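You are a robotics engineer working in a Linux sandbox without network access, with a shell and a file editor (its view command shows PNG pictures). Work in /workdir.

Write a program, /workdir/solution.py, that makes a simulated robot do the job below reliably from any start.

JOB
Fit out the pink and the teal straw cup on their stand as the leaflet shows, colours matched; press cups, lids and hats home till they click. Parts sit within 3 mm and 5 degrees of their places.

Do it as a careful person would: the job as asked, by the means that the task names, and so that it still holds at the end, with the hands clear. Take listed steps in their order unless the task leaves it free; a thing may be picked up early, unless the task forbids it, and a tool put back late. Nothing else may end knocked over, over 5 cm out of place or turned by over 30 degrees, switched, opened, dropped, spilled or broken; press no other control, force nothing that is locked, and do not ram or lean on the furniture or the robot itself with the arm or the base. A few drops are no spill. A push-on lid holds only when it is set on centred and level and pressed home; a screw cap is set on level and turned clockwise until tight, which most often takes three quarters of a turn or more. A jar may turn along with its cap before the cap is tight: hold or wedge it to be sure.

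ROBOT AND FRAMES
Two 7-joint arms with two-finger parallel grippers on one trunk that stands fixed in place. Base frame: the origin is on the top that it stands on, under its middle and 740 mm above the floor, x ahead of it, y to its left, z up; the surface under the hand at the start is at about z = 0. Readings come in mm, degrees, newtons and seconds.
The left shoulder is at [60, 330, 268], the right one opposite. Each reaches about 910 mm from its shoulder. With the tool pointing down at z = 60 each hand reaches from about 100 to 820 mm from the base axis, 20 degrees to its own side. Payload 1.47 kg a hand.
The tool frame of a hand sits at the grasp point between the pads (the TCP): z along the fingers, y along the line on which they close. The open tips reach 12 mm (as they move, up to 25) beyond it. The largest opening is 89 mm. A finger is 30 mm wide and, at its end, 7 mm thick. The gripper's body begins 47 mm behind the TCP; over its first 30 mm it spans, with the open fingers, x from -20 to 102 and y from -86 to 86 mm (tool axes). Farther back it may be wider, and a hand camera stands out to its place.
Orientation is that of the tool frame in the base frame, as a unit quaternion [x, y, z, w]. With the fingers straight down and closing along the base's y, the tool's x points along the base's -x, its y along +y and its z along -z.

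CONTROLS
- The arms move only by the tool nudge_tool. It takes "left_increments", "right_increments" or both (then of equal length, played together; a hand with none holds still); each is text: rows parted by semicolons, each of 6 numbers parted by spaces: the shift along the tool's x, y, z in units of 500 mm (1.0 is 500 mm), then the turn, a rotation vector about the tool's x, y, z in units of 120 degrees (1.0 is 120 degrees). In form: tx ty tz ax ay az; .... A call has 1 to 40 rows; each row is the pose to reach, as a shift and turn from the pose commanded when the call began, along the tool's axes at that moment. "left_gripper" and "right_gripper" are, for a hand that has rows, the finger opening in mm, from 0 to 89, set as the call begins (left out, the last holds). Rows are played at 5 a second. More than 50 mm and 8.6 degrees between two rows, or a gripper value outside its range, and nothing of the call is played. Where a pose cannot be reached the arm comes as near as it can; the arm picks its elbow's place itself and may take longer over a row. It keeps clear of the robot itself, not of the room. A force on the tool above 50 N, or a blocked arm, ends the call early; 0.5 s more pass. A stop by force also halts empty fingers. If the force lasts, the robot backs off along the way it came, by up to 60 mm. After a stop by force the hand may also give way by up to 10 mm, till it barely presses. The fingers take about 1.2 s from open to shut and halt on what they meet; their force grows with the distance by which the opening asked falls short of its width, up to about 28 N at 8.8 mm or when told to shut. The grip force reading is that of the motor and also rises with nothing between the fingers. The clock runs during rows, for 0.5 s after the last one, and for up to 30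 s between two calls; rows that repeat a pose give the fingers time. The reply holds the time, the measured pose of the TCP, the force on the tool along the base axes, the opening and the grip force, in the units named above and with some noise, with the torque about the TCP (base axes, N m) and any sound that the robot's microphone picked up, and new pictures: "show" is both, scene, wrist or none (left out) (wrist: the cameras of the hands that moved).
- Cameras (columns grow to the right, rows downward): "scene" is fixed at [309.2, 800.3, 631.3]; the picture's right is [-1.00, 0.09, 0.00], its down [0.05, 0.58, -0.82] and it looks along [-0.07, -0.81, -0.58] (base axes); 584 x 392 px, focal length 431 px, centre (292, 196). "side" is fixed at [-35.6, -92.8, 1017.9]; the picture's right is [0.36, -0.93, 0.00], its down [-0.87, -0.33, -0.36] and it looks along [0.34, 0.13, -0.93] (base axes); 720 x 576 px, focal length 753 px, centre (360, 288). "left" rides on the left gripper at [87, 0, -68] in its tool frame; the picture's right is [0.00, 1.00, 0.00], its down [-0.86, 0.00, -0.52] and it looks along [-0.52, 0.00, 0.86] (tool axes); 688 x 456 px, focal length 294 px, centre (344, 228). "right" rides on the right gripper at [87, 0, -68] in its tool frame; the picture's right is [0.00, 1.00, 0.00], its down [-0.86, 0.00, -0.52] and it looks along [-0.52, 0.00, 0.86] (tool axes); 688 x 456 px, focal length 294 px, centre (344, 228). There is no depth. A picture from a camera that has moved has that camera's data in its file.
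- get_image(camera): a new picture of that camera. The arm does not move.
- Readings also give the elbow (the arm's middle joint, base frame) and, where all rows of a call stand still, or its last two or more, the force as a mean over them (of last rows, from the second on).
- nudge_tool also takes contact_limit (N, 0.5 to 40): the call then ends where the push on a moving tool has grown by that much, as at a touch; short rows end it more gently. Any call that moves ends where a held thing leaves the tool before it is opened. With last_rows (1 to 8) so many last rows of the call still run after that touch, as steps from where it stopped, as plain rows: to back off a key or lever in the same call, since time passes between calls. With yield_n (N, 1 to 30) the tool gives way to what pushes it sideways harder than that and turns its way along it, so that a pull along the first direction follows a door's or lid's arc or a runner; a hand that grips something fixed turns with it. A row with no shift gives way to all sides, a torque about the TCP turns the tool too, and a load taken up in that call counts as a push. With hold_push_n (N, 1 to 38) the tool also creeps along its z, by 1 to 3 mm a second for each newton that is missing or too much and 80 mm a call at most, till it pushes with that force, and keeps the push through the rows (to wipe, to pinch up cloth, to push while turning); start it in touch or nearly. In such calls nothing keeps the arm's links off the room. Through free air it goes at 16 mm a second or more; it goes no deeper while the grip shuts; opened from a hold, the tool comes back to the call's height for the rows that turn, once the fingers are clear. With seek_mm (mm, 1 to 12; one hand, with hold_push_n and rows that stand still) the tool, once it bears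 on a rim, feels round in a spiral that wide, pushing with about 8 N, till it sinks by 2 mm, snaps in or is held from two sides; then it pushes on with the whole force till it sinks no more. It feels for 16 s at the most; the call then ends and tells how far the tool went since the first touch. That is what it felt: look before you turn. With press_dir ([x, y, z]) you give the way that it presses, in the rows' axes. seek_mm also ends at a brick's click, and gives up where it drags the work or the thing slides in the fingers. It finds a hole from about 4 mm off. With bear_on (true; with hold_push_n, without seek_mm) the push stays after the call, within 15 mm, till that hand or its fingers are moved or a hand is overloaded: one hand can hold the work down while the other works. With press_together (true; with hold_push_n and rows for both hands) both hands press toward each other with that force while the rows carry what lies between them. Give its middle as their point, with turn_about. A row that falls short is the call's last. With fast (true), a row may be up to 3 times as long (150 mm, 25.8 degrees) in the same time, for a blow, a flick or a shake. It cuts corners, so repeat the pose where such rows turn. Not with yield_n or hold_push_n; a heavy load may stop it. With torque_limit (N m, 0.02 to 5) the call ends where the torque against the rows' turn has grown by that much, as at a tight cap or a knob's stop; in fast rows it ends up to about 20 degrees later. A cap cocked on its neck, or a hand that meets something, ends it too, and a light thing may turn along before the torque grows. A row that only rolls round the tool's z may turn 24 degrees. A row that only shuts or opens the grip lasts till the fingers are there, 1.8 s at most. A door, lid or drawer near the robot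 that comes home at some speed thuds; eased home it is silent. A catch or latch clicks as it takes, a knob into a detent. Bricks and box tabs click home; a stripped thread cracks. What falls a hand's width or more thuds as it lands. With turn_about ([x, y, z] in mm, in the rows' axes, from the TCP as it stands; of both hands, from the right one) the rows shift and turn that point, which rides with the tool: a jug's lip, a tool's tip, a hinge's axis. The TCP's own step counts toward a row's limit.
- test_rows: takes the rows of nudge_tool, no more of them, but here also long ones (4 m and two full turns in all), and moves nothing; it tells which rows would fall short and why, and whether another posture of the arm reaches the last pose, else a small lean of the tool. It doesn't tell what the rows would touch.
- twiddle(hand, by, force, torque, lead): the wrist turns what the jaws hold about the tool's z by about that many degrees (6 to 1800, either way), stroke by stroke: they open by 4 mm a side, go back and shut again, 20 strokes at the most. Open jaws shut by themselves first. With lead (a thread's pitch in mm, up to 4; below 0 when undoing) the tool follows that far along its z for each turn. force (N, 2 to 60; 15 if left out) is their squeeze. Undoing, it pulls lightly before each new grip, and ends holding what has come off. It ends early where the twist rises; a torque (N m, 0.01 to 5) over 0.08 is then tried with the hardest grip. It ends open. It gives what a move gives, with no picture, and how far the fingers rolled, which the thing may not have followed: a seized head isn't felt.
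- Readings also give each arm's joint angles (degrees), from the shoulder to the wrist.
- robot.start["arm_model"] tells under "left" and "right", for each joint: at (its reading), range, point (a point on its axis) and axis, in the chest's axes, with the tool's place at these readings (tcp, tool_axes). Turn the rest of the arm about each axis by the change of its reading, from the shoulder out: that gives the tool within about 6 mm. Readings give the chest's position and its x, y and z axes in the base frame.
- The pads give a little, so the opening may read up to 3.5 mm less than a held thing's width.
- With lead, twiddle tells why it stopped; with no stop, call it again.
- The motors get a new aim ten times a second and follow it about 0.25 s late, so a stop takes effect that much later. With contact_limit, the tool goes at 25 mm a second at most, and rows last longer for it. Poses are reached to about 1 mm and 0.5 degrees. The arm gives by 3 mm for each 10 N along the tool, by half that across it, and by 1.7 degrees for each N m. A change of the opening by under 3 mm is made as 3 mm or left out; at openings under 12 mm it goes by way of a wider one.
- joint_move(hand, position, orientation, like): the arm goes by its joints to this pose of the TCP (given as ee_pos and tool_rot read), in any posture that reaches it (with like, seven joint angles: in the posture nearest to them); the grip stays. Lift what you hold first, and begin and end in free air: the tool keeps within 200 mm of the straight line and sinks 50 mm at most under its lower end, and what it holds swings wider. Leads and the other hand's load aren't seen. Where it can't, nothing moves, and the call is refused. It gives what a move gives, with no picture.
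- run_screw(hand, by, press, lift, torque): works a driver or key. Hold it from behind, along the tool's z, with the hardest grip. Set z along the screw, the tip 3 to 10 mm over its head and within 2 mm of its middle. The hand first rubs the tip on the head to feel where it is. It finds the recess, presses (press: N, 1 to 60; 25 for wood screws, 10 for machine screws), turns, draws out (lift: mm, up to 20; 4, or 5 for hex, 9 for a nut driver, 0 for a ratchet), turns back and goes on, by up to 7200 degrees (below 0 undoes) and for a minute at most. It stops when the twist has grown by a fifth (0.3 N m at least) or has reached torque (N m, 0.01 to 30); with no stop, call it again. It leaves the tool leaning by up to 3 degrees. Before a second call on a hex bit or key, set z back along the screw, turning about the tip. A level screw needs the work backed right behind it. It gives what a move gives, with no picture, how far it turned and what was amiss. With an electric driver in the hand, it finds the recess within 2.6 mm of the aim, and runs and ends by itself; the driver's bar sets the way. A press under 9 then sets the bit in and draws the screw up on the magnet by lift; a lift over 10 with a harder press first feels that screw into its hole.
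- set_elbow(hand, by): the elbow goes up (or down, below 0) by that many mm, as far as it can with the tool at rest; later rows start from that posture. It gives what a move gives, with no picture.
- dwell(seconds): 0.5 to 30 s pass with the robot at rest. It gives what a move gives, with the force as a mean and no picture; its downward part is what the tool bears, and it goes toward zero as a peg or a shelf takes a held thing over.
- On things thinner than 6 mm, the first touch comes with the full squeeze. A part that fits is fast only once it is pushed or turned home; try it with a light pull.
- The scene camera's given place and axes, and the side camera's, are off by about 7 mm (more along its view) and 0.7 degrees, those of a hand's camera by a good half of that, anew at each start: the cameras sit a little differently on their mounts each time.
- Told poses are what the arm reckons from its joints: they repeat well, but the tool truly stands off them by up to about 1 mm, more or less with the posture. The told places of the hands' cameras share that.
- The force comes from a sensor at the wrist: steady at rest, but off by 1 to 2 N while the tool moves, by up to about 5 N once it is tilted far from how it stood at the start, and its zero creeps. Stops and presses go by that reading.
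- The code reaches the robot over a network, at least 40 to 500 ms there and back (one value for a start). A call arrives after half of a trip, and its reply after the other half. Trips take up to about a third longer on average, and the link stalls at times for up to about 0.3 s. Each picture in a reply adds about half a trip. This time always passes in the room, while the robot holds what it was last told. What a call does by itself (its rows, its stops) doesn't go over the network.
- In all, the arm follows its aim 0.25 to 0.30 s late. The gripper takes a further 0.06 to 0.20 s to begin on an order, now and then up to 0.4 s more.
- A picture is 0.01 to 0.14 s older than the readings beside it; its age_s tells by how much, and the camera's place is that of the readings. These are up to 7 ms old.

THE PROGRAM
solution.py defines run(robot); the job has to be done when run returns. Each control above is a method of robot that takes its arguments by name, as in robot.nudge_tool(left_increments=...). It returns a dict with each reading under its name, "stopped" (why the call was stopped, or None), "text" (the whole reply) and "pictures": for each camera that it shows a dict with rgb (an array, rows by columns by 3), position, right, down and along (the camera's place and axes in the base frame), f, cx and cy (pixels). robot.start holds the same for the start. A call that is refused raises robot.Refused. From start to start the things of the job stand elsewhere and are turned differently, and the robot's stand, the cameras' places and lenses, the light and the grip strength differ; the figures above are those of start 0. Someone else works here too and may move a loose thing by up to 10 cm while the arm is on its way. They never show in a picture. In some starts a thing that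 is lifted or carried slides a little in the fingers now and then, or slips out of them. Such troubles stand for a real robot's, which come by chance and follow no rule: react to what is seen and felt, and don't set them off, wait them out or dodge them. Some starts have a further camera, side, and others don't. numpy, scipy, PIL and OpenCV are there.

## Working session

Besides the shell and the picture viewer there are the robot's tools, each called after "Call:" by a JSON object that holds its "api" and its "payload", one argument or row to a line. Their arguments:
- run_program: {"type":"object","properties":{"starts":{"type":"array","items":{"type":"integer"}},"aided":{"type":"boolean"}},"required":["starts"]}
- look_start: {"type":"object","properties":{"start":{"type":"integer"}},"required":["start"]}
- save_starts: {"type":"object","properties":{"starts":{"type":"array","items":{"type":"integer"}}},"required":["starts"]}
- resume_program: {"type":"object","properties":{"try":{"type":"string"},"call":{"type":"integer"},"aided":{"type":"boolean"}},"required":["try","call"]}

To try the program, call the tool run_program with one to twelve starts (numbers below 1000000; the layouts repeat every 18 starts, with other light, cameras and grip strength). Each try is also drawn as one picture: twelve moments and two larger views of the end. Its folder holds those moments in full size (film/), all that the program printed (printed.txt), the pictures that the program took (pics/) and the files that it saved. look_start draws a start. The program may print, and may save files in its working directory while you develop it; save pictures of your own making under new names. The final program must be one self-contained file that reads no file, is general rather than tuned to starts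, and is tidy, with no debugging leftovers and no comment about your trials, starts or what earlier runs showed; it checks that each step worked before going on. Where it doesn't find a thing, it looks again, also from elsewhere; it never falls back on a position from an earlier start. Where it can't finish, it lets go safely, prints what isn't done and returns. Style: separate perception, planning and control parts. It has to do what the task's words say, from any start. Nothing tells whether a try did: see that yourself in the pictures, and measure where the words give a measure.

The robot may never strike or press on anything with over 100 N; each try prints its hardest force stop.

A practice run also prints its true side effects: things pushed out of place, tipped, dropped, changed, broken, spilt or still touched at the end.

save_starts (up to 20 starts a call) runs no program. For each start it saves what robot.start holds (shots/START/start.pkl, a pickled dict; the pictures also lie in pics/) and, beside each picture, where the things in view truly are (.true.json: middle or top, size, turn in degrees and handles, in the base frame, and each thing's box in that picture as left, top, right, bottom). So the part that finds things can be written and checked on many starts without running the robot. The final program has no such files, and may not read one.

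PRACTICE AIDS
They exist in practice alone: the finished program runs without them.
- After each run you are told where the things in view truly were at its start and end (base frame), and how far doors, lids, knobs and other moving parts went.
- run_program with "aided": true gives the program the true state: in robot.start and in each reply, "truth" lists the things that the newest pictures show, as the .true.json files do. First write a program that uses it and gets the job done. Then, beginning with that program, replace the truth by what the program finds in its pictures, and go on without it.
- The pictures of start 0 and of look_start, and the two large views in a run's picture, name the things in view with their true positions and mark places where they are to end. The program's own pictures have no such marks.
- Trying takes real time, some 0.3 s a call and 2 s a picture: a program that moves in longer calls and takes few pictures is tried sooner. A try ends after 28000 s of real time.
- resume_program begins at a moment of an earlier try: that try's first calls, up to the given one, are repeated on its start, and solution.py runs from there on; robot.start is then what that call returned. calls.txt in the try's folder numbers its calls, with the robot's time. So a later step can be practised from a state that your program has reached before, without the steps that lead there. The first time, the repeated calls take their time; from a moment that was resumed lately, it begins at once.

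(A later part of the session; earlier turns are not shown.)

```bash
cd /workdir; cat src/50_planning.py src/55_grasps.py
```

```text
# =====================================================================================
# Planning
# =====================================================================================

SWIVELS = (0, 30, 60, -30)
DETOURS = np.array([(0, 0, 50), (0, 0, 110), (0, 0, 180), (-70, 0, 10), (-70, 0, 60), (80, 0, 60)])
JOINT_WEIGHTS = np.array([1.0, 1.0, 0.8, 0.8, 0.5, 0.5, 0.3])


class NoWay(Exception):
    """No safe motion was found for what was asked."""


@dataclass
class Way:
    """A posture up in free air, and the tool pose straight under it."""
    posture: np.ndarray
    tool: np.ndarray


def laden_spheres(opening, load=None):
    """Spheres round a hand and what it holds, in the tool frame."""
    spheres = hand_spheres(opening)
    spheres[-len(PALM_SPHERES):, 3] += 4
    if load is None:
        return spheres
    points = apply(load.grip, load.shape.surface(6.0))
    return np.vstack([spheres, np.c_[points, np.zeros(len(points))]])


def lowest(tools, spheres):
    return (apply(tools, spheres[:, :3])[..., 2] - spheres[:, 3]).min(-1)


def camera_tool(eye, target, roll):
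    """The tool pose that puts the hand's camera at the eye, looking at the target."""
    along = unit(np.subtract(target, eye))
    right = np.cross(along, Z) if along[2] > -0.9 else -Y + along * along[1]
    right = unit(right)
    camera = pose_of(np.array([right, np.cross(along, right), along]).T, eye)
    return camera @ turn(Z, roll) @ inverse(CAMERA_MOUNT)


class Planner:
    """Finds postures and routes that keep one arm, its hand and its load clear."""

    def __init__(self, world, arm, other):
        self.world, self.arm, self.other = world, arm, other
        self.random = np.random.default_rng(0)

    def hand_gaps(self, tools, spheres, skip=()):
        """The least distance from spheres in the tool frame to the things, for each tool pose."""
        return self.world.gaps(apply(tools, spheres[:, :3]), spheres[:, 3], skip).min(-1)

    def arm_gaps(self, postures):
        """The least distance from the arm to the things, the room and the rest of the robot."""
        chain = self.arm.chain
        links = chain.links(postures)
        centres, radii = chain.sphere_centres(links), chain.spheres[:, 3]
        free = chain.owners >= 1
        gaps = self.world.gaps(centres[:, free], radii[free]).min(1)
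        centres = np.hstack([centres, apply(links[:, 7] @ chain.rest_tool, COARSE_HAND[:, :3])])
        radii = np.r_[radii, COARSE_HAND[:, 3]]
        owners = np.r_[chain.owners, np.full(len(COARSE_HAND), 7)]

        def least(moving, others, other_radii):
            apart = centres[:, moving, None] - others[..., None, :, :]
            apart = np.sqrt(np.einsum('...i,...i', apart, apart))
            return (apart - radii[moving, None] - other_radii).min((1, 2))

        fixed = np.vstack([MAST_SPHERES, self.other.room()])
        trunk, forearm = owners <= 3, owners == 4
        return np.min([gaps, least(owners >= 3, fixed[:, :3], fixed[:, 3]) - 10,
                       least(owners >= 6, centres[:, trunk], radii[trunk]),
                       least(owners >= 7, centres[:, forearm], radii[forearm])], axis=0)

    def postures(self, tools, near=None):
        """The best posture for each tool pose, and its cost, infinite where there is none."""
        near = self.arm.posture if near is None else near
        options, valid = self.arm.chain.solutions(tools, SWIVELS)
        costs = np.full(valid.shape, np.inf)
        if valid.any():
            found = options[valid]
            gaps = self.arm_gaps(found)
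            room = np.degrees(self.arm.chain.joint_room(found))
            straight_wrist = np.exp(-(np.degrees(found[:, 5]) / 16) ** 2)
            cost = (6 * np.exp(-gaps / 15) + 6 * np.exp(-room / 8) + 3 * straight_wrist
                    + 0.3 * np.abs(found - near) @ JOINT_WEIGHTS + 0.4 * np.abs(found[:, 4]))
            costs[valid] = np.where(gaps > 12, cost, np.inf)
        rows, best = np.arange(len(tools)), costs.argmin(1)
        return options[rows, best], costs[rows, best]

    def glide(self, posture, *tools):
        """The posture after straight tool moves through these poses, or None if unsafe."""
        chain, passed = self.arm.chain, [posture]
        for goal in tools:
            for tool in line_between(chain.tool(passed[-1])[0], goal, 25.0):
                reached, miss = chain.solve(passed[-1][None], tool[None], 6)
                if miss[0] > 0.5 or np.abs(reached[0] - passed[-1]).max() > np.radians(22):
                    return None
                passed.append(reached[0])
        passed = np.array(passed)
        if chain.joint_room(passed).min() < np.radians(3) or self.arm_gaps(passed).min() < 6:
            return None
        return passed[-1]

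    def above(self, tool, spheres):
        """The pose over this one at which the hand may travel."""
        rise = max(0.0, self.world.safe_height + 25 - lowest(tool, spheres))
        return moved(tool, Z * rise)

    def way_down(self, posture, tools, spheres):
        """The way from the travelling height to the first of these tool poses, or None.
        The posture is that at the last of them."""
        posture = self.glide(posture, *tools[-2::-1])
        if posture is None:
            return None
        rise = self.above(tools[0], spheres)[2, 3] - tools[0][2, 3]
        steps = moved(tools[0], np.outer(np.linspace(0, rise, 9), Z))
        gaps = self.hand_gaps(steps, spheres)
        if gaps.min() < min(gaps[0] - 1, 8):
            return None
        posture = self.glide(posture, steps[-1])
        return None if posture is None else Way(posture, tools[0])

    def viewpoints(self, tools, costs):
        """Yields ways to the best of these tool poses for taking a picture."""
        spheres = laden_spheres(self.arm.opening, self.arm.load)
        costs = np.where(self.hand_gaps(tools, spheres) > 20, costs, np.inf)
        order = np.argsort(costs)[:np.isfinite(costs).sum()]
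        for first in range(0, min(len(order), 240), 60):
            batch = order[first:first + 60]
            postures, efforts = self.postures(tools[batch])
            totals = efforts + costs[batch] + 0.4 * np.abs(postures - self.arm.posture) @ JOINT_WEIGHTS
            for best in np.argsort(totals)[:min(6, np.isfinite(totals).sum())]:
                way = self.way_down(postures[best], [tools[batch[best]]], spheres)
                if way is not None:
                    yield way

    def overhead(self, eye, target):
        rolls = np.arange(-60, 61, 15)
        nearby = [(0, 0, 0), (-25, 0, 0), (25, 0, 0), (0, -30, 0), (0, 30, 0), (0, 0, 40)]
        tools = np.vstack([camera_tool(np.add(eye, off), target, 180 + rolls) for off in nearby])
        return self.viewpoints(tools, np.add.outer(np.linalg.norm(nearby, axis=1) / 15,
                                                  np.abs(rolls) / 50).ravel())

    def sidelong(self, target, other_eye, skip):
        """Ways to look at a point from the side, unlike the view from the other eye."""
        azimuths, rises, distances = np.array(list(product(
            np.radians(np.arange(0, 360, 15)), np.radians([22, 34, 48]), (200, 245, 300)))).T
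        ways = np.c_[np.cos(rises) * np.cos(azimuths), np.cos(rises) * np.sin(azimuths),
                     np.sin(rises)]
        sights = target + ways[:, None] * np.arange(45, 200, 12)[:, None]
        robot = self.other.spheres()
        gaps = np.minimum(self.world.gaps(sights, skip=skip).min(1),
                          (np.linalg.norm(sights[:, :, None] - robot[:, :3], axis=-1)
                           - robot[:, 3]).min((1, 2)))
        costs = 6 * np.exp(-np.maximum(gaps, -10) / 10) + (distances - 200) / 50 + rises
        costs += 4 * (ways @ unit(other_eye - target)) ** 4
        costs += 1.5 * (1 - ways[:, 1] * np.sign(self.arm.chain.points[0, 1]))
        rolls = np.array([0, 180, 135, 225, 90, 270])
        tools = np.vstack([camera_tool(target + way * distance, target, rolls)
                           for way, distance in zip(ways, distances)])
        return self.viewpoints(tools, np.add.outer(costs, [0, 0, 0.3, 0.3, 0.5, 0.5]).ravel())

    def gaps(self, postures):
        tools = self.arm.chain.tool(postures)
        spheres = laden_spheres(self.arm.opening, self.arm.load)
        return np.min([self.arm_gaps(postures), self.hand_gaps(tools, spheres),
                       lowest(tools, spheres) - self.world.safe_height], axis=0)

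    def route(self, goal):
        """Postures to pass through, by joint moves, from the present one to the goal."""
        chain, ends = self.arm.chain, np.array([self.arm.posture, goal])
        end_gaps = self.gaps(ends)
        nodes, needs = list(ends), list(np.minimum(end_gaps - 2, 20))
        direct = np.linspace(*ends, 3)
        offered = np.vstack([chain.solve(direct, moved(chain.tool(direct), detour), 12)[0]
                             for detour in DETOURS])
        seeds, blocked, free = offered, set(), set()
        for spread in (0, 10, 18, 28, 40):
            if spread:
                first, second = seeds[self.random.integers(len(seeds), size=(2, 90))]
                offered = (first + self.random.random((90, 1)) * (second - first)
                           + np.radians(spread) * self.random.normal(size=(90, 7)))
            usable = (chain.joint_room(offered) > np.radians(4)) & (self.gaps(offered) > 20)
            nodes += list(offered[usable][:25])
            needs += [18.0] * (len(nodes) - len(needs))
            path = self.search(np.array(nodes), needs, blocked, free)
            if path is not None:
                return [stop for a, b in zip(path, path[1:]) for stop in self.split(a, b)]
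        raise NoWay('no clear route')

    def search(self, nodes, needs, blocked, free):
        """The shortest clear path from node 0 to node 1; edges are checked when wanted."""
        lengths = np.linalg.norm((nodes[:, None] - nodes) * JOINT_WEIGHTS, axis=-1) + 0.25
        for _ in range(60):
            for a, b in blocked:
                lengths[a, b] = lengths[b, a] = np.inf
            before = csgraph.dijkstra(lengths, indices=1, return_predecessors=True)[1]
            if before[0] < 0:
                return None
            path = [0]
            while path[-1] != 1:
                path.append(before[path[-1]])
            for a, b in zip(path, path[1:]):
                if (a, b) not in free and not self.edge_clear(nodes[[a, b]], needs[a], needs[b]):
                    blocked.add((a, b))
                    break
                free.add((a, b))
            else:
                return nodes[path]
        return None

    def edge_clear(self, ends, need_first, need_last):
        count = int(np.abs(ends[1] - ends[0]) @ (600, 600, 450, 450, 280, 280, 130) / 16) + 3
        travel = np.linspace(0, 1, count)
        needs = np.min([need_first + 0.6 * np.arange(count), np.full(count, 18.0),
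                        need_last + 0.6 * np.arange(count)[::-1]], axis=0)
        postures = ends[0] + travel[:, None] * (ends[1] - ends[0])
        coarse = slice(2, None, 5)
        return ((self.gaps(postures[coarse]) >= needs[coarse]).all()
                and (self.gaps(postures) >= needs).all())

    def split(self, start, end):
        """Cuts a joint move into pieces over which the tool stays near a straight line."""
        places = self.arm.chain.tool(np.linspace(start, end, 9))[:, :3, 3]
        bulge = np.linalg.norm(places - np.linspace(places[0], places[-1], 9), axis=1).max()
        sink = min(places[0, 2], places[-1, 2]) - places[:, 2].min()
        if bulge < 120 and sink < 30:
            return [end]
        middle = (start + end) / 2
        return self.split(start, middle) + self.split(middle, end)



PITCHES = (0, 15, -15, 30, -30, 45, -45, 60, -60, 75, -75, 90, -90, 105, -105)
PAD_HALF_WIDTH, PAD_LENGTH = 14.5, 36.0
STAND_OFF = 45.0      # From where the hand last looks at a part to where it shuts on it.
HOVER = 18.0          # From the mouth of a fit to where a part is lined up with it.
RELEASE = 9.0         # How far the fingers open to let go.


@dataclass
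class Grasp:
    """How to take a part. hold is the tool's pose in the part's frame."""
    cost: float
    pinch: Pinch
    hold: np.ndarray
    opening: float
    posture: np.ndarray = None
    way: Way = None


@lru_cache(maxsize=None)
def pad_layouts(kind, pinch, pitch):
    """Tool poses, pitched from the part's axis, that lay the pads on a pinch; their costs."""
    tip, span = tip_depth(pinch.width), pinch.top - pinch.bottom
    centres = np.linspace(pinch.bottom, pinch.top, 2 * int(np.ceil(span / 13)) + 1)[1::2]
    offsets = (0, -4, 4, -8, 8, -11, 11) if pitch and not kind.name == 'charm' else (0,)
    tools = np.array([shift(z=centre) @ turn(Y, 180 + pitch) @ shift(-aside, 0, depth - tip)
                      for centre in centres for aside in offsets
                      for depth in (2, 3, 4, 5.5, 7.5, 10, 14, 19)])
    line = np.linspace(Z * pinch.bottom, Z * pinch.top, 41)
    x, _, z = np.moveaxis(apply(inverse(tools), line), -1, 0)
    within = np.minimum(PAD_HALF_WIDTH - np.abs(x), np.minimum(tip - z, z - tip + PAD_LENGTH))
    length = (within > 0).mean(1) * span
    costs = 4 * np.maximum(1 - length / min(span, 24), 0) + 4 * np.exp(-within.max(1) / 2.5)
    if kind.name == 'cup' and pitch:
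        middle = (line[:, 2] * (within > 0)).sum(1) / np.maximum((within > 0).sum(1), 1)
        costs += np.abs(middle - kind.shape.middle[2]) / 20
    usable = length > 0.4 * min(span, 24)
    return tools[usable], costs[usable] + pinch.cost


def tightness(gaps, least):
    """The cost of coming so near to something."""
    return np.where(gaps > least, 2.5 * np.exp(-np.maximum(gaps - least, 0) / 1.5), np.inf)


def awkwardness(tools):
    """A leaning tool is worse than an upright one, above all with one finger the lower."""
    return (degrees_between(tools[:, :3, 2], -Z) / 70) ** 2 + 6 * tools[:, 2, 1] ** 2


class GraspPlanner:
    """Finds how one arm can take a part and bring it to one of its goals without letting go.
    The part has to come down onto the goal from entry above it."""

    def __init__(self, planner, part, goals, entry):
        self.planner, self.part, self.goals, self.entry = planner, part, goals, entry
        self.kind = KINDS[part.name]

    def best(self, shunned=()):
        """The best grasp whose ways are free, if possible unlike the shunned ones."""
        best, bound = None, np.inf
        groups = sorted(product(self.kind.pinches, PITCHES),
                        key=lambda group: group[0].cost + abs(group[1]) / 45)
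        for pinch, pitch in groups:
            if pinch.cost + abs(pitch) / 45 + 3 > bound:
                break
            for grasp in self.offers(pinch, pitch, shunned)[:5]:
                if grasp.cost < bound and self.find_way(grasp):
                    best, bound = grasp, grasp.cost
        if best is None:
            raise NoWay(f'no way to take the {self.part.name} and bring it there')
        return best

    def offers(self, pinch, pitch, shunned):
        """For each azimuth of a pinch at this pitch the best grasp, the cheapest first."""
        layouts, layout_costs = pad_layouts(self.kind, pinch, pitch)
        frames = shift(pinch.x) @ turn(Z, pinch.azimuths)
        offers, place_costs = [], None
        for frame in frames[(self.part.pose @ frames @ layouts[0])[:, 2, 2] < 0.1]:
            holds = frame @ layouts
            costs, openings = self.pick_costs(pinch, holds)
            if not np.isfinite(costs).any():
                continue
            if self.kind.period or place_costs is None:
                place_costs = self.place_costs(pinch, holds)[0].min(0)
            costs += layout_costs + place_costs + abs(pitch) / 45
            costs += sum(4 * (np.linalg.norm(holds[0, :3, :3] - other.hold[:3, :3]) < 0.6)
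                         for other in shunned)
            best = costs.argmin()
            if np.isfinite(costs[best]):
                offers.append(Grasp(costs[best], pinch, holds[best], openings[best]))
        if offers:
            tools = self.part.pose @ np.array([offer.hold for offer in offers])
            postures, efforts = self.planner.postures(tools)
            for offer, posture, effort in zip(offers, postures, efforts + awkwardness(tools)):
                offer.posture, offer.cost = posture, offer.cost + effort
        return sorted(offers, key=lambda offer: offer.cost)

    def own_gaps(self, holds, spheres):
        """The least distance from spheres on the tool to the part itself."""
        centres = apply(holds, spheres[:, :3])
        distances = self.part.shape.distance(centres.reshape(-1, 3)).reshape(centres.shape[:-1])
        return (distances - spheres[:, 3]).min(-1)

    def pick_costs(self, pinch, holds):
        """For each hold the cost of reaching it where the part lies, and the opening to use."""
        tools, skip = self.part.pose @ holds, (self.part,)
        palm = np.vstack([PALM_SPHERES, (0, 0, -52, 5)])
        costs = np.where(self.own_gaps(holds, palm) > 8, 0.0, np.inf)
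        costs += tightness(self.planner.hand_gaps(tools, laden_spheres(pinch.width), skip), 0.6)
        usable = np.flatnonzero(np.isfinite(costs))
        options = np.full((3, len(holds)), np.inf)
        openings = np.minimum(pinch.width + np.array([18, 12, 7]), FULL_OPENING)
        for option, opening, narrowness in zip(options, openings, (0, 0.4, 1.5)):
            if len(usable):
                spheres = np.vstack([carried(shift(z=-back), laden_spheres(opening))
                                     for back in (0, STAND_OFF)])
                gaps = np.minimum(self.planner.hand_gaps(tools[usable], spheres, skip),
                                  self.own_gaps(holds[usable], spheres))
                option[usable] = narrowness + tightness(gaps, 1.5)
        return costs + options.min(0), openings[options.argmin(0)]

    def place_costs(self, pinch, holds, least=1.0):
        """The cost of letting go at each goal with each hold, and a posture for each goal."""
        tools = self.goals[:, None] @ holds
        spheres = np.vstack([laden_spheres(pinch.width + wider) for wider in (0, RELEASE)])
        gaps = np.minimum(self.planner.hand_gaps(tools, spheres, (self.part,)),
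                          self.own_gaps(holds, laden_spheres(pinch.width + RELEASE)))
        costs = tightness(gaps, least)
        postures = np.zeros((len(self.goals), 7))
        usable = np.flatnonzero(np.isfinite(costs).any(1))
        if len(usable):
            samples = tools[usable, costs[usable].argmin(1)]
            postures[usable], efforts = self.planner.postures(samples)
            costs[usable] += (efforts + awkwardness(samples))[:, None]
        return costs, postures

    def deliveries(self, pinch, hold, least=1.0):
        """Yields ways down to over a goal with the part in this hold, the best first."""
        laden = laden_spheres(pinch.width, replace(self.part, grip=inverse(hold)))
        costs, postures = self.place_costs(pinch, hold[None], least)
        for goal in np.argsort(costs[:, 0])[:min(6, np.isfinite(costs).sum())]:
            last = self.goals[goal] @ hold
            way = self.planner.way_down(postures[goal],
                                        [moved(last, Z * (self.entry + HOVER)), last], laden)
            if way is not None:
                yield way

    def find_way(self, grasp):
        """Whether the arm can come to the part, lift it, and come down with it at a goal."""
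        planner, tool = self.planner, self.part.pose @ grasp.hold
        grasp.way = planner.way_down(grasp.posture, [tool @ shift(z=-STAND_OFF), tool],
                                     laden_spheres(grasp.opening))
        if grasp.way is None:
            return False
        laden = laden_spheres(grasp.pinch.width, replace(self.part, grip=inverse(grasp.hold)))
        lift = line_between(tool, planner.above(tool, laden), 12.0)
        gaps = planner.hand_gaps(np.array([tool, *lift]), laden, (self.part,))
        return (gaps.min() > min(gaps[0], 0) - 2
                and planner.glide(grasp.posture, lift[-1]) is not None
                and any(self.deliveries(grasp.pinch, grasp.hold)))


def turns_of(kind, pose):
    """The poses in which a part looks as it does in this one."""
    return pose @ turn(Z, np.arange(0, 360, kind.period or 15))


def place_of(kind, colour, stack):
    """Where a part belongs, going by where its mate is now."""
    stand, mate = stack['stand'].pose, stack[kind.mate].pose
    if kind.mate == 'stand':
        return stand @ shift(SEAT_OFFSETS[colour], 0, STAND_TOP + kind.seat)
    place = mate @ shift(z=kind.seat - KINDS[kind.mate].seat)
    return place @ turn(Z, heading(stand) - heading(place))


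def nearest_turn(kind, place, pose):
    """Of the poses that are as good as place, the one that is turned least from pose."""
    yaw = heading(inverse(place) @ pose)
    return place @ turn(Z, yaw - (wrapped(yaw, kind.period) if kind.period else 0))


def free_spot(world, part, side):
    """The middle of a flat and empty patch of the table or a board, on an arm's side."""
    cell = 5.0
    x, y = np.meshgrid(np.arange(130, 520, cell), np.arange(-520, 520, cell), indexing='ij')
    heights = np.array([4, 11, 16, 22, 40, 55, 90])
    points = np.stack(np.broadcast_arrays(x[..., None], y[..., None], heights), -1)
    filled = world.gaps(points, skip=(part,)) < 2.5
    clear = ~filled[..., 1:].any(-1)
    room = cell * sum(ndimage.distance_transform_edt(np.pad(clear & level, 1))[1:-1, 1:-1]
                      for level in (filled[..., 0], ~filled[..., 0]))
    merit = (np.minimum(room, part.shape.reach + 45)
             - 0.08 * np.hypot(x - 340, y - (250 if side == 'left' else -220)))
    best = np.unravel_index(merit.argmax(), merit.shape)
    return x[best], y[best], BOARD_TOP * filled[best][0]


def resting_places(world, part, side):
    """Yields sets of poses in which a part can be put down for a while, the handiest first."""
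    kind = KINDS[part.name]
    if part.name == 'handles':
        for board in world.named('board'):
            if board.colour == part.colour:
                yield board.pose @ shift(*board.shape.solids[1].centre[:2], 12) @ turn(
                    Z, np.arange(0, 360, 15))
        return
    spot = shift(*free_spot(world, part, side))
    for tilt in {'cup': (0, 90), 'straw': (90,), 'hat': (0, 106)}.get(part.name, (0,)):
        poses = spot @ rest_poses(kind, tilt, 0.0)
        yield poses if tilt else turn_about_spot(poses[0])


def turn_about_spot(pose):
    return pose @ turn(Z, np.arange(0, 360, 15))
```

```bash
cd /workdir; cat src/60_control.py src/70_work.py
```

```text
# =====================================================================================
# Control
# =====================================================================================

class Mishap(Exception):
    """Something did not go as planned; the step is to be looked at and tried again."""


class Arm:
    """One arm with its hand and its camera. aim is the commanded pose, pose the measured."""

    def __init__(self, robot, side):
        self.robot, self.side = robot, side
        self.chain = Chain(robot.start['arm_model'][side], robot.start['chest position'], side)
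        self.lens = Lens()
        self.load, self.clicked = None, False
        self.stroke = (0.0,)    # The shifts along z for which room is to be kept.
        self.read(robot.start)
        self.aim, self.opening = self.pose, self.width

    def read(self, reply):
        def value(name):
            return np.array(reply[f'{self.side}_{name}'], float)

        self.pose = pose_of(Rotation.from_quat(value('tool_rot')).as_matrix(), value('ee_pos'))
        self.posture = np.radians(value('joint angles'))
        self.force, self.width = value('contact_force'), float(value('gripper_width'))
        self.reply = reply
        if 'commanded pose is now the measured one' in reply['text']:
            self.aim = self.pose
        self.clicked |= any(line.startswith('heard') and ('snap' in line or 'click' in line)
                            for line in reply['text'].splitlines())
        if self.load is not None:
            self.load.pose = self.pose @ self.load.grip
        return reply

    def link_spheres(self):
        centres = self.chain.sphere_centres(self.chain.links(self.posture))[0]
        return np.c_[centres, self.chain.spheres[:, 3]]

    def spheres(self):
        return np.vstack([self.link_spheres(), carried(self.pose, hand_spheres(self.width))])

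    def room(self):
        """Spheres that the other arm has to keep clear of."""
        hand = COARSE_HAND
        if self.load is not None:
            hand = np.vstack([hand, (*apply(self.load.grip, [self.load.shape.middle])[0], 40)])
        links = self.link_spheres()
        moving = np.vstack([links[self.chain.owners >= 5], carried(self.pose, hand)])
        return np.vstack([links] + [carried(shift(z=rise), moving) for rise in self.stroke])

    def play(self, poses, opening=None, **options):
        """One nudge through the given tool poses."""
        steps = inverse(self.aim) @ np.array(poses)
        rows = np.c_[steps[:, :3, 3] / 500,
                     Rotation.from_matrix(steps[:, :3, :3]).as_rotvec(degrees=True) / 120]
        options[f'{self.side}_increments'] = ';'.join(
            ' '.join(f'{number:.6f}' for number in row) for row in rows)
        if opening is not None:
            options[f'{self.side}_gripper'] = self.opening = float(opening)
        reply = self.robot.nudge_tool(**options)
        path, self.aim = [self.aim, *poses], poses[-1]
        self.read(reply)
        if 'as far along as the tool got' in reply['text']:
            self.aim = nearest_on(path, self.pose)
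        return reply

    def move(self, goal, step, **options):
        """A straight move; why it ended early, or None. Empty fingers that come away from
        something which they touched go on."""
        for _ in range(12):
            poses = line_between(self.aim, goal, step)
            stopped = self.play(poses[:40], **options)['stopped']
            if stopped and 'left the tool' in stopped:
                if self.load is not None:
                    raise Mishap(f'the {self.load.name} slipped out of the fingers')
            elif stopped or len(poses) <= 40:
                return stopped
        raise Mishap(f'the {self.side} arm does not get on')

    def glide(self, goal, step=30.0, opening=None):
        """A straight move through free air."""
        stopped = self.move(goal, step, opening=opening)
        if stopped:
            raise Mishap(f'the {self.side} arm was stopped: {stopped}')

    def feel(self, goal, limit, step=5.0):
        """A slow straight move that ends at a touch; whether it did."""
        return bool(self.move(goal, step, contact_limit=limit))

    def swing(self, posture, halvings=2):
        """A joint move to a posture, made in two halves if it is refused as a whole."""
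        tool = self.chain.tool(posture)[0]
        try:
            reply = self.robot.joint_move(
                hand=self.side, position=tool[:3, 3].tolist(),
                orientation=Rotation.from_matrix(tool[:3, :3]).as_quat().tolist(),
                like=np.degrees(posture).tolist())
        except self.robot.Refused as refusal:
            if not halvings:
                raise Mishap(f'the {self.side} arm refused a move: {refusal}') from refusal
            self.swing((self.posture + posture) / 2, halvings - 1)
            self.swing(posture, halvings - 1)
            return
        self.aim = tool
        if self.read(reply)['stopped']:
            raise Mishap(f'the {self.side} arm was stopped: {reply["stopped"]}')

    def set_fingers(self, opening):
        self.play([self.aim] * 2, opening)

    def wait(self, seconds=0.5):
        return self.read(self.robot.dwell(seconds=seconds))

    def view(self, picture, other):
        screens = np.vstack([carried(self.pose, finger_spheres(self.width)), other.spheres()])
        return View(picture, self.lens, self.pose, screens)

    def look(self, other):
        """Lets the arms come to rest and takes a picture with this hand's camera."""
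        other.read(self.wait())
        return self.view(self.robot.get_image(camera=self.side)['pictures'][self.side], other)


SURVEY_HEIGHT = 380.0
TOUCH = 4.0           # The force that counts as a touch.
GRIPPED_PUSH = 10.0   # What the pads can push with before a part slides through them.
GIVE = 0.7            # About how far arm and fingers give for each newton, at the most.


class Worker:
    """Moves one arm safely about the world, to look, to take parts and to fit them."""

    def __init__(self, world, arm, other):
        self.world, self.arm, self.other = world, arm, other
        self.planner = Planner(world, arm, other)
        self.parked, self.pinch = False, None

    def look(self):
        view = self.arm.look(self.other)
        note_view(self, view)  #DEV
        return view

    def rise(self):
        arm = self.arm
        high = self.planner.above(arm.aim, laden_spheres(arm.opening, arm.load))
        if high[2, 3] > arm.aim[2, 3] + 2:
            arm.glide(high)

    def travel(self, ways):
        """To the upper end of the first of the ways to which there is a route; that way."""
        self.parked = False
        self.rise()
        for way in islice(ways, 5):
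            try:
                route = self.planner.route(way.posture)
            except NoWay:
                continue
            for posture in route:
                self.arm.swing(posture)
            return way
        raise NoWay(f'the {self.arm.side} arm finds no clear route')

    def descend(self, way, opening=None):
        if opening is not None or self.arm.aim[2, 3] > way.tool[2, 3] + 2:
            self.arm.glide(way.tool, opening=opening)

    def go(self, ways):
        self.descend(self.travel(ways))

    def look_down(self, x, y):
        self.go(self.planner.overhead((x, y, SURVEY_HEIGHT), (0.6 * x + 132, y, 0)))
        return self.look()

    def park(self):
        if not self.parked:
            y = 380 if self.arm.side == 'left' else -330
            self.go(self.planner.overhead((330, y, SURVEY_HEIGHT + 20), (330, y, 0)))
            self.parked = True

    def open_up(self):
        """Opens an empty hand, up in free air."""
        if self.arm.load is None and self.arm.opening < FULL_OPENING - 3:
            self.rise()
            self.arm.set_fingers(FULL_OPENING)

    def seize(self, part, grasp):
        """From the stand-off: round the part, shut on it and lift it."""
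        arm, tool = self.arm, part.pose @ grasp.hold
        stand_off = tool @ shift(z=-STAND_OFF)
        arm.glide(tool @ shift(z=5 - STAND_OFF))
        if arm.feel(tool, TOUCH + 1):
            short = np.linalg.norm(arm.pose[:3, 3] - tool[:3, 3])
            if short > 2.5:
                arm.glide(stand_off, 10)
                raise Mishap(f'the fingers met something {short:.0f} mm short of the {part.name}')
            arm.glide(arm.aim @ shift(z=-1))
        arm.wait()
        grip, self.pinch = inverse(arm.pose) @ part.pose, grasp.pinch
        arm.set_fingers(max(grasp.pinch.width - 10, 0))
        arm.wait()
        if not self.holds():
            width = arm.width
            arm.set_fingers(grasp.opening)
            arm.glide(stand_off, 10)
            raise Mishap(f'the fingers shut to {width:.0f} mm on the {part.name}')
        arm.load, part.grip = part, grip
        if arm.feel(moved(arm.aim, Z * 50), 14):
            self.let_go()
            raise Mishap(f'the {part.name} does not come free')

    def holds(self):
        return -5.5 < self.arm.width - self.pinch.width < 2.5

    def check_load(self):
        if not self.holds():
            raise Mishap(f'the {self.arm.load.name} slipped out of the fingers')

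    def height_over(self, goal):
        return (inverse(goal) @ self.arm.load.pose)[2, 3]

    def tool_for(self, goal, height):
        """The tool pose that has the load at this height over the goal."""
        return goal @ shift(z=height) @ inverse(self.arm.load.grip)

    def lower(self, goal, entry):
        """Lowers the load onto the goal till it touches; the height that is left."""
        self.arm.glide(self.tool_for(goal, entry + 5), 8)
        self.arm.wait()
        self.arm.feel(self.tool_for(goal, -6), TOUCH, 4)
        note('felt', round(self.height_over(goal), 1))  #DEV
        return self.height_over(goal)

    def push(self, goal):
        """Pushes the load on as hard as the pads allow, then eases off."""
        arm, up = self.arm, goal[:3, 2]
        arm.feel(self.tool_for(goal, -GIVE * GRIPPED_PUSH), GRIPPED_PUSH, 2)
        arm.wait()
        arm.glide(moved(arm.aim, up * ((arm.pose - arm.aim)[:3, 3] @ up)))
        note('pushed', round(self.height_over(goal), 1), arm.clicked)  #DEV
        return self.height_over(goal)

    def insert(self, kind, goal, feel_round):
        """Brings the lined-up load into its fit; whether it went in. Where it stops on the
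        rim, it is tried a little to each side if so asked, and else drawn back."""
        offsets = [(0, 0)]
        if feel_round:
            offsets += [radius * np.array([np.cos(angle), np.sin(angle)])
                        for radius in (1.1, 2.2) for angle in np.arange(6) * np.pi / 3 + radius]
        for offset in offsets:
            aside = goal @ shift(*offset)
            height = self.lower(aside, kind.entry)
            if height < kind.entry - 3 and (height > 3 or kind.tips is not None):
                height = self.push(aside)
            if height < min(kind.entry / 2, 15):
                return True
            self.arm.glide(self.tool_for(aside, kind.entry + 5), 8)
        self.arm.glide(self.tool_for(goal, kind.entry + HOVER), 8)
        return False

    def let_go(self):
        """Opens the fingers a little and draws them straight up."""
        arm = self.arm
        arm.set_fingers(self.pinch.width + RELEASE)
        arm.load.grip, arm.load = None, None
        arm.glide(moved(arm.aim, Z * 50), 12)

    def press(self, part, force):
        """Presses a part down with the finger tips."""
        arm, opening = self.arm, KINDS[part.name].tips
        self.rise()
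        top = part.pose @ shift(z=part.shape.high[2] + tip_depth(opening))
        if arm.aim[2, 3] < top[2, 3] + 10:
            arm.glide(moved(arm.aim, Z * (top[2, 3] + 10 - arm.aim[2, 3])))
        arm.set_fingers(opening)
        tools = top @ turn(Z, np.arange(0, 360, 15)) @ turn(Y, 180) @ shift(z=-27)
        self.go(self.planner.viewpoints(tools, np.zeros(len(tools))))
        clear = arm.aim
        if arm.feel(clear @ shift(z=34), TOUCH):
            note('touch', round((inverse(top) @ arm.pose)[2, 3], 1))  #DEV
            arm.feel(arm.aim @ shift(z=GIVE * force), force, 2)
            arm.wait()
            note('pressed', round((inverse(top) @ arm.pose)[2, 3], 1), arm.force, arm.clicked)  #DEV
        arm.glide(clear, 8)
```

```bash
cd /workdir; cat src/80_job.py devlog.py
```

```text
# =====================================================================================
# The job
# =====================================================================================

COLOURS = (PINK, TEAL)
WANTED = [('board', None)] * 2 + [(kind.name, None if kind.name == 'charm' else colour)
                                  for kind in PARTS for colour in COLOURS]
TOURS = (   # Which hand looks down from over which point.
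    [('left', 380, 330), ('right', 290, -20), ('right', 400, -140), ('right', 280, -220),
     ('right', 380, -300), ('left', 280, 430), ('left', 290, 220), ('left', 400, 100)],
    [('right', 420, 30), ('right', 230, -110), ('right', 340, -200), ('right', 250, -340),
     ('right', 430, -350), ('left', 230, 90), ('left', 420, 220), ('left', 240, 330),
     ('left', 400, 470)])
ATTEMPTS = 8
PRESS_FORCES = (26, 33, 38)


class Unfinished(Exception):
    """The job cannot be carried on."""


class Job:
    def __init__(self, robot):
        self.robot, self.world = robot, World()
        left, right = Arm(robot, 'left'), Arm(robot, 'right')
        self.left, self.right = Worker(self.world, left, right), Worker(self.world, right, left)
        self.workers = {'left': self.left, 'right': self.right}
        self.stand, self.stacks, self.done = None, {}, []
        self.tours = cycle(TOURS)

    def helper_of(self, worker):
        return self.right if worker is self.left else self.left

    def holder(self):
        return next((each for each in self.workers.values() if each.arm.load is not None), None)

    def loose(self):
        """The parts that are neither fitted nor held."""
        fitted = [thing for stack in self.stacks.values() for thing in stack.values()]
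        return [thing for kind in PARTS for thing in self.world.named(kind.name)
                if thing not in fitted and thing.grip is None]

    # Finding things

    def tour(self, near=None):
        """Pictures from above: of the whole table, or of the part of it near a point."""
        stops = next(self.tours)
        if near is not None:
            nearest = sorted(stops, key=lambda stop: np.hypot(*(near[:2] - stop[1:])))[:5]
            stops = [stop for stop in stops if stop in nearest]
        views, holder = [], self.holder()
        for side, x, y in stops:
            worker = self.helper_of(holder) if holder else self.workers[side]
            try:
                worker.open_up()
                if self.stand is not None or abs(worker.other.pose[1, 3] - y) < 260:
                    self.helper_of(worker).park()
                views.append(worker.look_down(x, y))
            except NoWay:
                continue
        return views

    def survey(self):
        """Finds the room, the lenses, the stand and the parts."""
        world, links = self.world, self.right.arm.link_spheres()
        world.right_wall = min(world.right_wall, (links[:, 1] - links[:, 3]).min() - 5)
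        views = [worker.arm.view(self.robot.start['pictures'][side], worker.other)
                 for side, worker in self.workers.items()]
        fingers = [calibrate_on_fingers(view) for view in views]
        for _ in TOURS:
            views += self.tour()
            leaflet = find_leaflet(views)
            world.things = [leaflet] if leaflet else []
            central = sorted(views, key=lambda view: abs(view.camera[1, 3]))
            self.stand = find_stand(central[:3], world.things)
            if self.stand is not None:
                break
        else:
            raise Unfinished('the stand was not found')
        calibrate([self.stand], views, fingers)
        world.things.append(self.stand)
        self.stacks = {colour: {'stand': self.stand} for colour in COLOURS}
        found = self.search(views)
        calibrate([self.stand] + found, views, fingers)
        for thing in found:
            steady(thing)
        world.right_wall = min([world.right_wall]
                               + [board.pose[1, 3] - 300 for board in world.named('board')])
        world.safe_height = 125.0
        note('survey', *found)  #DEV

    def search(self, views):
        """Looks in the views for all that the world lacks; what it finds."""
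        wanted = list(WANTED)
        for thing in self.world.things:
            for want in ((thing.name, thing.colour), (thing.name, None)):
                if want in wanted:
                    wanted.remove(want)
                    break
        found = find_parts(wanted, views, self.world.things)
        found = [seat_board(thing, found + self.loose()) if thing.name == 'board' else thing
                 for thing in found]
        self.world.things += found
        note('search', wanted if len(wanted) < 5 else len(wanted), *(found if len(found) < 5 else [len(found)]))  #DEV
        return found

    def review(self, near=None):
        """Looks the table over and finds again what is no longer where it was."""
        views, things = self.tour(near), self.world.things
        if still_there(self.stand, views, things) is False:
            self.follow_stand(views)
        for part in self.loose():
            if still_there(part, views, things) is False:
                things.remove(part)
        for thing in self.search(views):
            steady(thing)

    def follow_stand(self, views):
        carried_along = {thing for stack in self.stacks.values() for thing in stack.values()}
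        found = find_stand(views, [each for each in self.world.things if each not in carried_along])
        if found is not None:
            still_there(found, views, [])
            motion = found.pose @ inverse(self.stand.pose)
            for thing in carried_along:
                thing.pose = motion @ thing.pose

    def part_for(self, kind, colour):
        """The loose part for a step; of two alike, the one on that colour's side."""
        for _ in range(2 * len(TOURS)):
            parts = [part for part in self.loose()
                     if part.name == kind.name and part.colour in (colour, None)]
            if parts:
                return min(parts, key=lambda part: part.pose[1, 3] * (1 if colour == PINK else -1))
            self.review()
        raise Unfinished(f'the {kind.name} was not found')

    # Taking a part

    def plan_take(self, part, kind, colour, shunned):
        """Which arm takes the part and how, and where it goes first if not to its place."""
        if not kind.period:
            part.pose = level_y(part.pose)
        nearer = self.left if part.middle[1] > 20 else self.right
        goals = turns_of(kind, place_of(kind, colour, self.stacks[colour]))
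        for direct, worker in product((True, False), (nearer, self.helper_of(nearer))):
            if worker is not nearer and abs(part.middle[1]) > 260:
                continue
            self.helper_of(worker).park()
            for each in [goals] if direct else resting_places(self.world, part, worker.arm.side):
                try:
                    planner = GraspPlanner(worker.planner, part, each, kind.entry * direct)
                    return worker, planner.best(shunned), direct
                except NoWay:
                    continue
        raise NoWay(f'no way to take the {kind.name}')

    def take(self, kind, colour, shunned):
        """Takes the part for a step; whether it is held so that it can be fitted."""
        part = self.part_for(kind, colour)
        worker, grasp, direct = self.plan_take(part, kind, colour, shunned)
        note_grasp(part, grasp, direct)  #DEV
        planned = part.pose
        worker.travel([grasp.way])
        views = [worker.look()]
        self.check_round(part, views)
        worker.descend(grasp.way, grasp.opening)
        worker.arm.set_fingers(grasp.opening)
        views.append(worker.look())
        if not still_there(part, views, self.world.things):
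            self.review(part.middle)
            raise Mishap(f'the {part.name} is not where it was')
        steady(part)
        change = twist_between(planned @ grasp.hold, part.pose @ grasp.hold)
        if np.linalg.norm(change[:3]) > 5 or np.linalg.norm(change[3:]) > np.radians(8):
            raise Mishap(f'the {part.name} has moved')
        shunned.append(grasp)
        worker.seize(part, grasp)
        return direct

    def check_round(self, part, views):
        """Makes sure that the things near a part are still where the plan has them."""
        for thing in [self.stand] + self.loose():
            if (np.linalg.norm(thing.middle - part.middle) < 220
                    and still_there(thing, views, self.world.things, 0.17) is False):
                self.review(thing.middle)
                raise Mishap(f'the {thing.name} is not where it was')

    def put_down(self, worker):
        """Puts the held part down where it can be taken again."""
        part = worker.arm.load
        self.helper_of(worker).park()
        worker.rise()
        follow_slide(part, worker.arm.pose, worker.pinch, [worker.look()], self.world.things)
        ways = (way for goals in resting_places(self.world, part, worker.arm.side)
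                for way in GraspPlanner(worker.planner, part, goals, 0).deliveries(
                    worker.pinch, inverse(part.grip), -1.0))
        way = worker.travel(ways)
        worker.descend(way)
        worker.check_load()
        worker.arm.feel(moved(way.tool, -Z * (HOVER + 6)), TOUCH, 3)
        worker.let_go()

    # Fitting it

    def deliver(self, worker, kind, colour, feel_round):
        """Brings the held part to its place, fits it and lets go."""
        arm, part, stack = worker.arm, worker.arm.load, self.stacks[colour]
        helper = self.helper_of(worker)
        helper.park()
        goals = turns_of(kind, place_of(kind, colour, stack))
        way = worker.travel(GraspPlanner(worker.planner, part, goals, kind.entry).deliveries(
            worker.pinch, inverse(part.grip), -1.0))
        worker.check_load()
        view, grip = worker.look(), part.grip
        follow_slide(part, arm.pose, worker.pinch, [view], self.world.things)
        if still_there(replace(self.stand), [view], [each for each in self.world.things
                                                     if each is not self.stand], 0.17) is False:
            self.review(self.stand.middle)
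            raise Mishap('the stand is not where it was')
        slid = (way.tool @ grip - way.tool @ part.grip)[2, 3]
        worker.descend(replace(way, tool=moved(way.tool, Z * max(slid, 0))))
        watchers = [worker] + self.post_watch(helper, worker, kind, colour)
        arm.clicked = False
        for last_try in (False, True):
            goal = self.line_up(watchers, kind, colour)
            if worker.insert(kind, goal, last_try):
                break
        else:
            raise Mishap(f'the {kind.name} does not go in')
        worker.let_go()
        part.pose = goal
        self.check_fitted(part, colour, [each.look() for each in watchers], 4.0)
        stack[kind.name] = part
        square_up(stack)
        return arm.clicked

    def post_watch(self, helper, worker, kind, colour):
        """Sends the free hand to look at the fit from the side; a list of it, if it gets there."""
        stack = self.stacks[colour]
        mouth = apply(place_of(kind, colour, stack), [Z * (kind.entry + 5)])[0]
        worker.arm.stroke = (-kind.entry - HOVER, 0, 50, 100)
        try:
            helper.open_up()
            helper.go(helper.planner.sidelong(mouth, (worker.arm.pose @ CAMERA_MOUNT)[:3, 3],
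                                              tuple(stack.values())))
            return [helper]
        except NoWay:
            return []
        finally:
            worker.arm.stroke = (0,)

    def line_up(self, watchers, kind, colour):
        """Sees the held part and its mate together and brings it over its goal; that goal."""
        worker, stack = watchers[0], self.stacks[colour]
        arm, part = worker.arm, worker.arm.load
        for _ in range(3):
            views = [each.look() for each in watchers]
            worker.check_load()
            follow_slide(part, arm.pose, worker.pinch, views, self.world.things)
            square_up(stack)
            before = part.pose  #DEV
            fits = fit([held_belief(part, arm.pose, worker.pinch), *stack_beliefs(stack)], views,
                       self.world.things, (5, 3.5, 2.5, 1.5, 1.5))
            note_lineup(part, before, stack, fits)  #DEV
            part.grip = inverse(arm.pose) @ part.pose
            if any(each.support < 0.25 and each.count > ENOUGH_EDGES for each in fits):
                raise Mishap(f'the {kind.name} and its place are not as expected')
            goal = nearest_turn(kind, place_of(kind, colour, stack), part.pose)
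            error = twist_between(part.pose, goal @ shift(z=kind.entry + HOVER))
            if np.linalg.norm(error[:2]) < 4 and np.linalg.norm(error[3:]) < np.radians(3):
                break
            arm.glide(worker.tool_for(goal, kind.entry + HOVER), 8)
        return goal

    def check_fitted(self, part, colour, views, proud):
        """Raises a Mishap unless the views show the part at its place, or up to proud over it."""
        kind, stack = KINDS[part.name], self.stacks[colour]
        below = {name: thing for name, thing in stack.items() if thing is not part}
        expected = belief(part, 2, 2, 2, 3 if kind.period else 0.1, pivot=(0, 0, kind.entry))
        found = fit([expected, *stack_beliefs(below)], views, self.world.things)[0]
        place = nearest_turn(kind, place_of(kind, colour, below), part.pose)
        mouth = shift(z=kind.entry if kind.name == 'straw' else 0)
        error = twist_between(place @ mouth, part.pose @ mouth)
        note('result', part, _true(part), 'off', _tw(place @ mouth, part.pose @ mouth), found)  #DEV
        if found.support < 0.25 and found.count > ENOUGH_EDGES:
            raise Mishap(f'the {kind.name} is not seen at its place')
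        if (np.linalg.norm(error[:2]) > 3 or error[2] > proud
                or np.degrees(np.abs(error[3:]).max()) > 4):
            raise Mishap(f'the {kind.name} does not sit right')

    def press_home(self, part, force):
        """Presses a fitted part from above; whether it clicked."""
        nearest = min(self.workers.values(),
                      key=lambda each: np.linalg.norm((each.arm.pose[:3, 3] - part.middle)[:2]))
        self.helper_of(nearest).park()
        nearest.arm.clicked = False
        nearest.press(part, force)
        return nearest.arm.clicked

    # The steps

    def step(self, kind, colour):
        """Fits one part, looking and trying again after a mishap."""
        stack, shunned, forces = self.stacks[colour], [], list(PRESS_FORCES)
        home, failed_deliveries = kind.tips is None, 0
        for _ in range(ATTEMPTS):
            try:
                if kind.name not in stack:
                    if self.holder() is None:
                        failed_deliveries = 0 if self.take(kind, colour, shunned) else 2
                    if failed_deliveries >= 2:
                        self.put_down(self.holder())
                        continue
                    failed_deliveries += 1
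                    home |= self.deliver(self.holder(), kind, colour, failed_deliveries > 1)
                while not home and forces:
                    home = self.press_home(stack[kind.name], forces.pop(0))
                if not home:
                    print(f'No click was heard from the {COLOUR_NAMES[colour]} {kind.name}.')
                return
            except (Mishap, NoWay) as trouble:
                note('TROUBLE', repr(trouble))  #DEV
                reason = trouble
                self.recover()
        raise Unfinished(reason if 'reason' in locals() else 'too many tries')

    def recover(self):
        """Takes note of a part that has left the fingers."""
        worker = self.holder()
        if worker is not None:
            worker.arm.wait()
            if not worker.holds():
                self.world.things.remove(worker.arm.load)
                worker.arm.load = None

    def clear_away(self):
        """Puts down what is held and takes the hands away from the work."""
        for worker in sorted(self.workers.values(), key=lambda each: each.arm.load is None):
            try:
                if worker.arm.load is not None:
                    self.put_down(worker)
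                worker.park()
            except (Mishap, NoWay) as trouble:
                print(f'While clearing away: {trouble}.')

    def work(self):
        steps = list(product(PARTS, COLOURS))
        try:
            self.survey()
            while steps:
                self.step(*steps[0])
                steps.pop(0)
        except (Unfinished, Mishap, NoWay) as trouble:
            left = ', '.join(f'{COLOUR_NAMES[colour]} {kind.name}' for kind, colour in steps)
            print(f'Stopped: {trouble}. Not done: {left}.')
        self.clear_away()


def run(robot):
    robot = Recorder(robot)  #DEV
    if guarded(Job(robot).work): return  #DEV
    Job(robot).work()


# ---- dev only
import pickle, time, re
_LOG = {'f': None, 'calls': 0, 'truth': None, 't0': time.process_time(), 'views': []}
def _fmt(a):
    if isinstance(a, Thing):
        return f"<{a.name}{COLOUR_NAMES.get(a.colour,'')[:1]} {a.middle.round(1).tolist()} t{degrees_between(a.pose[:3,2],Z):.1f} h{heading(a.pose):.0f}>"
    if isinstance(a, Fit): return f'[{a.support:.2f}/{a.count}]'
    if isinstance(a, np.ndarray): return str(a.round(2).tolist())
    return str(a)
def note(*a):
    if _LOG['f'] is None: _LOG['f'] = open('dev.txt', 'w')
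    print(f"#{_LOG['calls']}", *map(_fmt, a), file=_LOG['f'], flush=True)
def _tw(a, b): return twist_between(a, b) * [1, 1, 1, 57.3, 57.3, 57.3]
def _true(thing):
    key = {'handles': 'ring'}.get(thing.name, thing.name)
    c = [t for t in _LOG['truth'] or [] if t['name'].split()[-1] == key]
    if not c: return ''
    t = min(c, key=lambda t: np.linalg.norm(t['centre'] - thing.middle))
    return f"true {t['centre']} t{t['tilt']} y{t['yaw']}"
def note_view(worker, view):
    _LOG['views'].append(dict(call=_LOG['calls'], side=worker.arm.side, tool=view.tool, error=view.lens.error, gains=view.lens.gains, screens=view.screens,
        things=[(t.name, t.colour, t.pose, t.grip) for t in worker.world.things], truth=_LOG['truth']))
    pickle.dump(_LOG['views'], open('views.pkl', 'wb'))
def note_grasp(part, g, direct):
    t = part.pose @ g.hold
    note('=== GRASP', part, '' if direct else 'REGRASP', f'cost {g.cost:.1f} w{g.pinch.width} open{g.opening:.0f} lean {degrees_between(t[:3,2],-Z):.0f}/{degrees_between(g.hold[:3,2],-Z):.0f}', 'grip', inverse(g.hold)[:3, 3].round(1), f"cpu {time.process_time()-_LOG['t0']:.0f}")
def note_lineup(part, before, stack, fits):
    m = stack[KINDS[part.name].mate]; note('lineup', part, _true(part), *fits, m, _true(m))
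def note_result(part, place, fits):
    note('result', part, _true(part), 'off', (inverse(place) @ part.pose)[:3, 3], *fits)
class Recorder:
    def __init__(s, robot): s.robot = robot; s.start = robot.start; s.Refused = robot.Refused; s.f = open('replies.txt', 'w')
    def __getattr__(s, name):
        def call(**k):
            try: r = getattr(s.robot, name)(**k)
            except s.Refused as e:
                _LOG['calls'] += 1; note('REFUSED', name, e); raise
            _LOG['calls'] += 1
            if r.get('truth') is not None: _LOG['truth'] = r['truth']
            args = {a: (f'{b.count(";")+1} rows to {[round(float(x)*m,1) for x,m in zip(b.split(";")[-1].split(),(500,)*3+(120,)*3)]}' if 'increments' in a else b) for a, b in k.items() if a not in ('orientation', 'like', 'position')}
            side = k.get('hand') or next((a.split('_')[0] for a in k if 'increments' in a), None) or s.__dict__.get('side'); s.side = side
            extra = [l for l in r['text'].split('\n') if not re.match(r'(time|left|right|chest|truth|head pan)', l)]
            print(f"#{_LOG['calls']}", name, args, *([r['time']] + [r[f'{side}_{n}'] for n in ('ee_pos', 'contact_force', 'ft_torque', 'gripper_width', 'grasp_force')] if side and 'time' in r else []), 'STOP ' + r['stopped'] if r['stopped'] else '', extra if name != 'get_image' else '', file=s.f, flush=True)
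            return r
        return call

def guarded(f):
    import traceback
    try: f()
    except Exception as e:
        note(traceback.format_exc()); print('EXC', repr(e)[:150])
    note('END cpu', round(time.process_time()))
    return True
```

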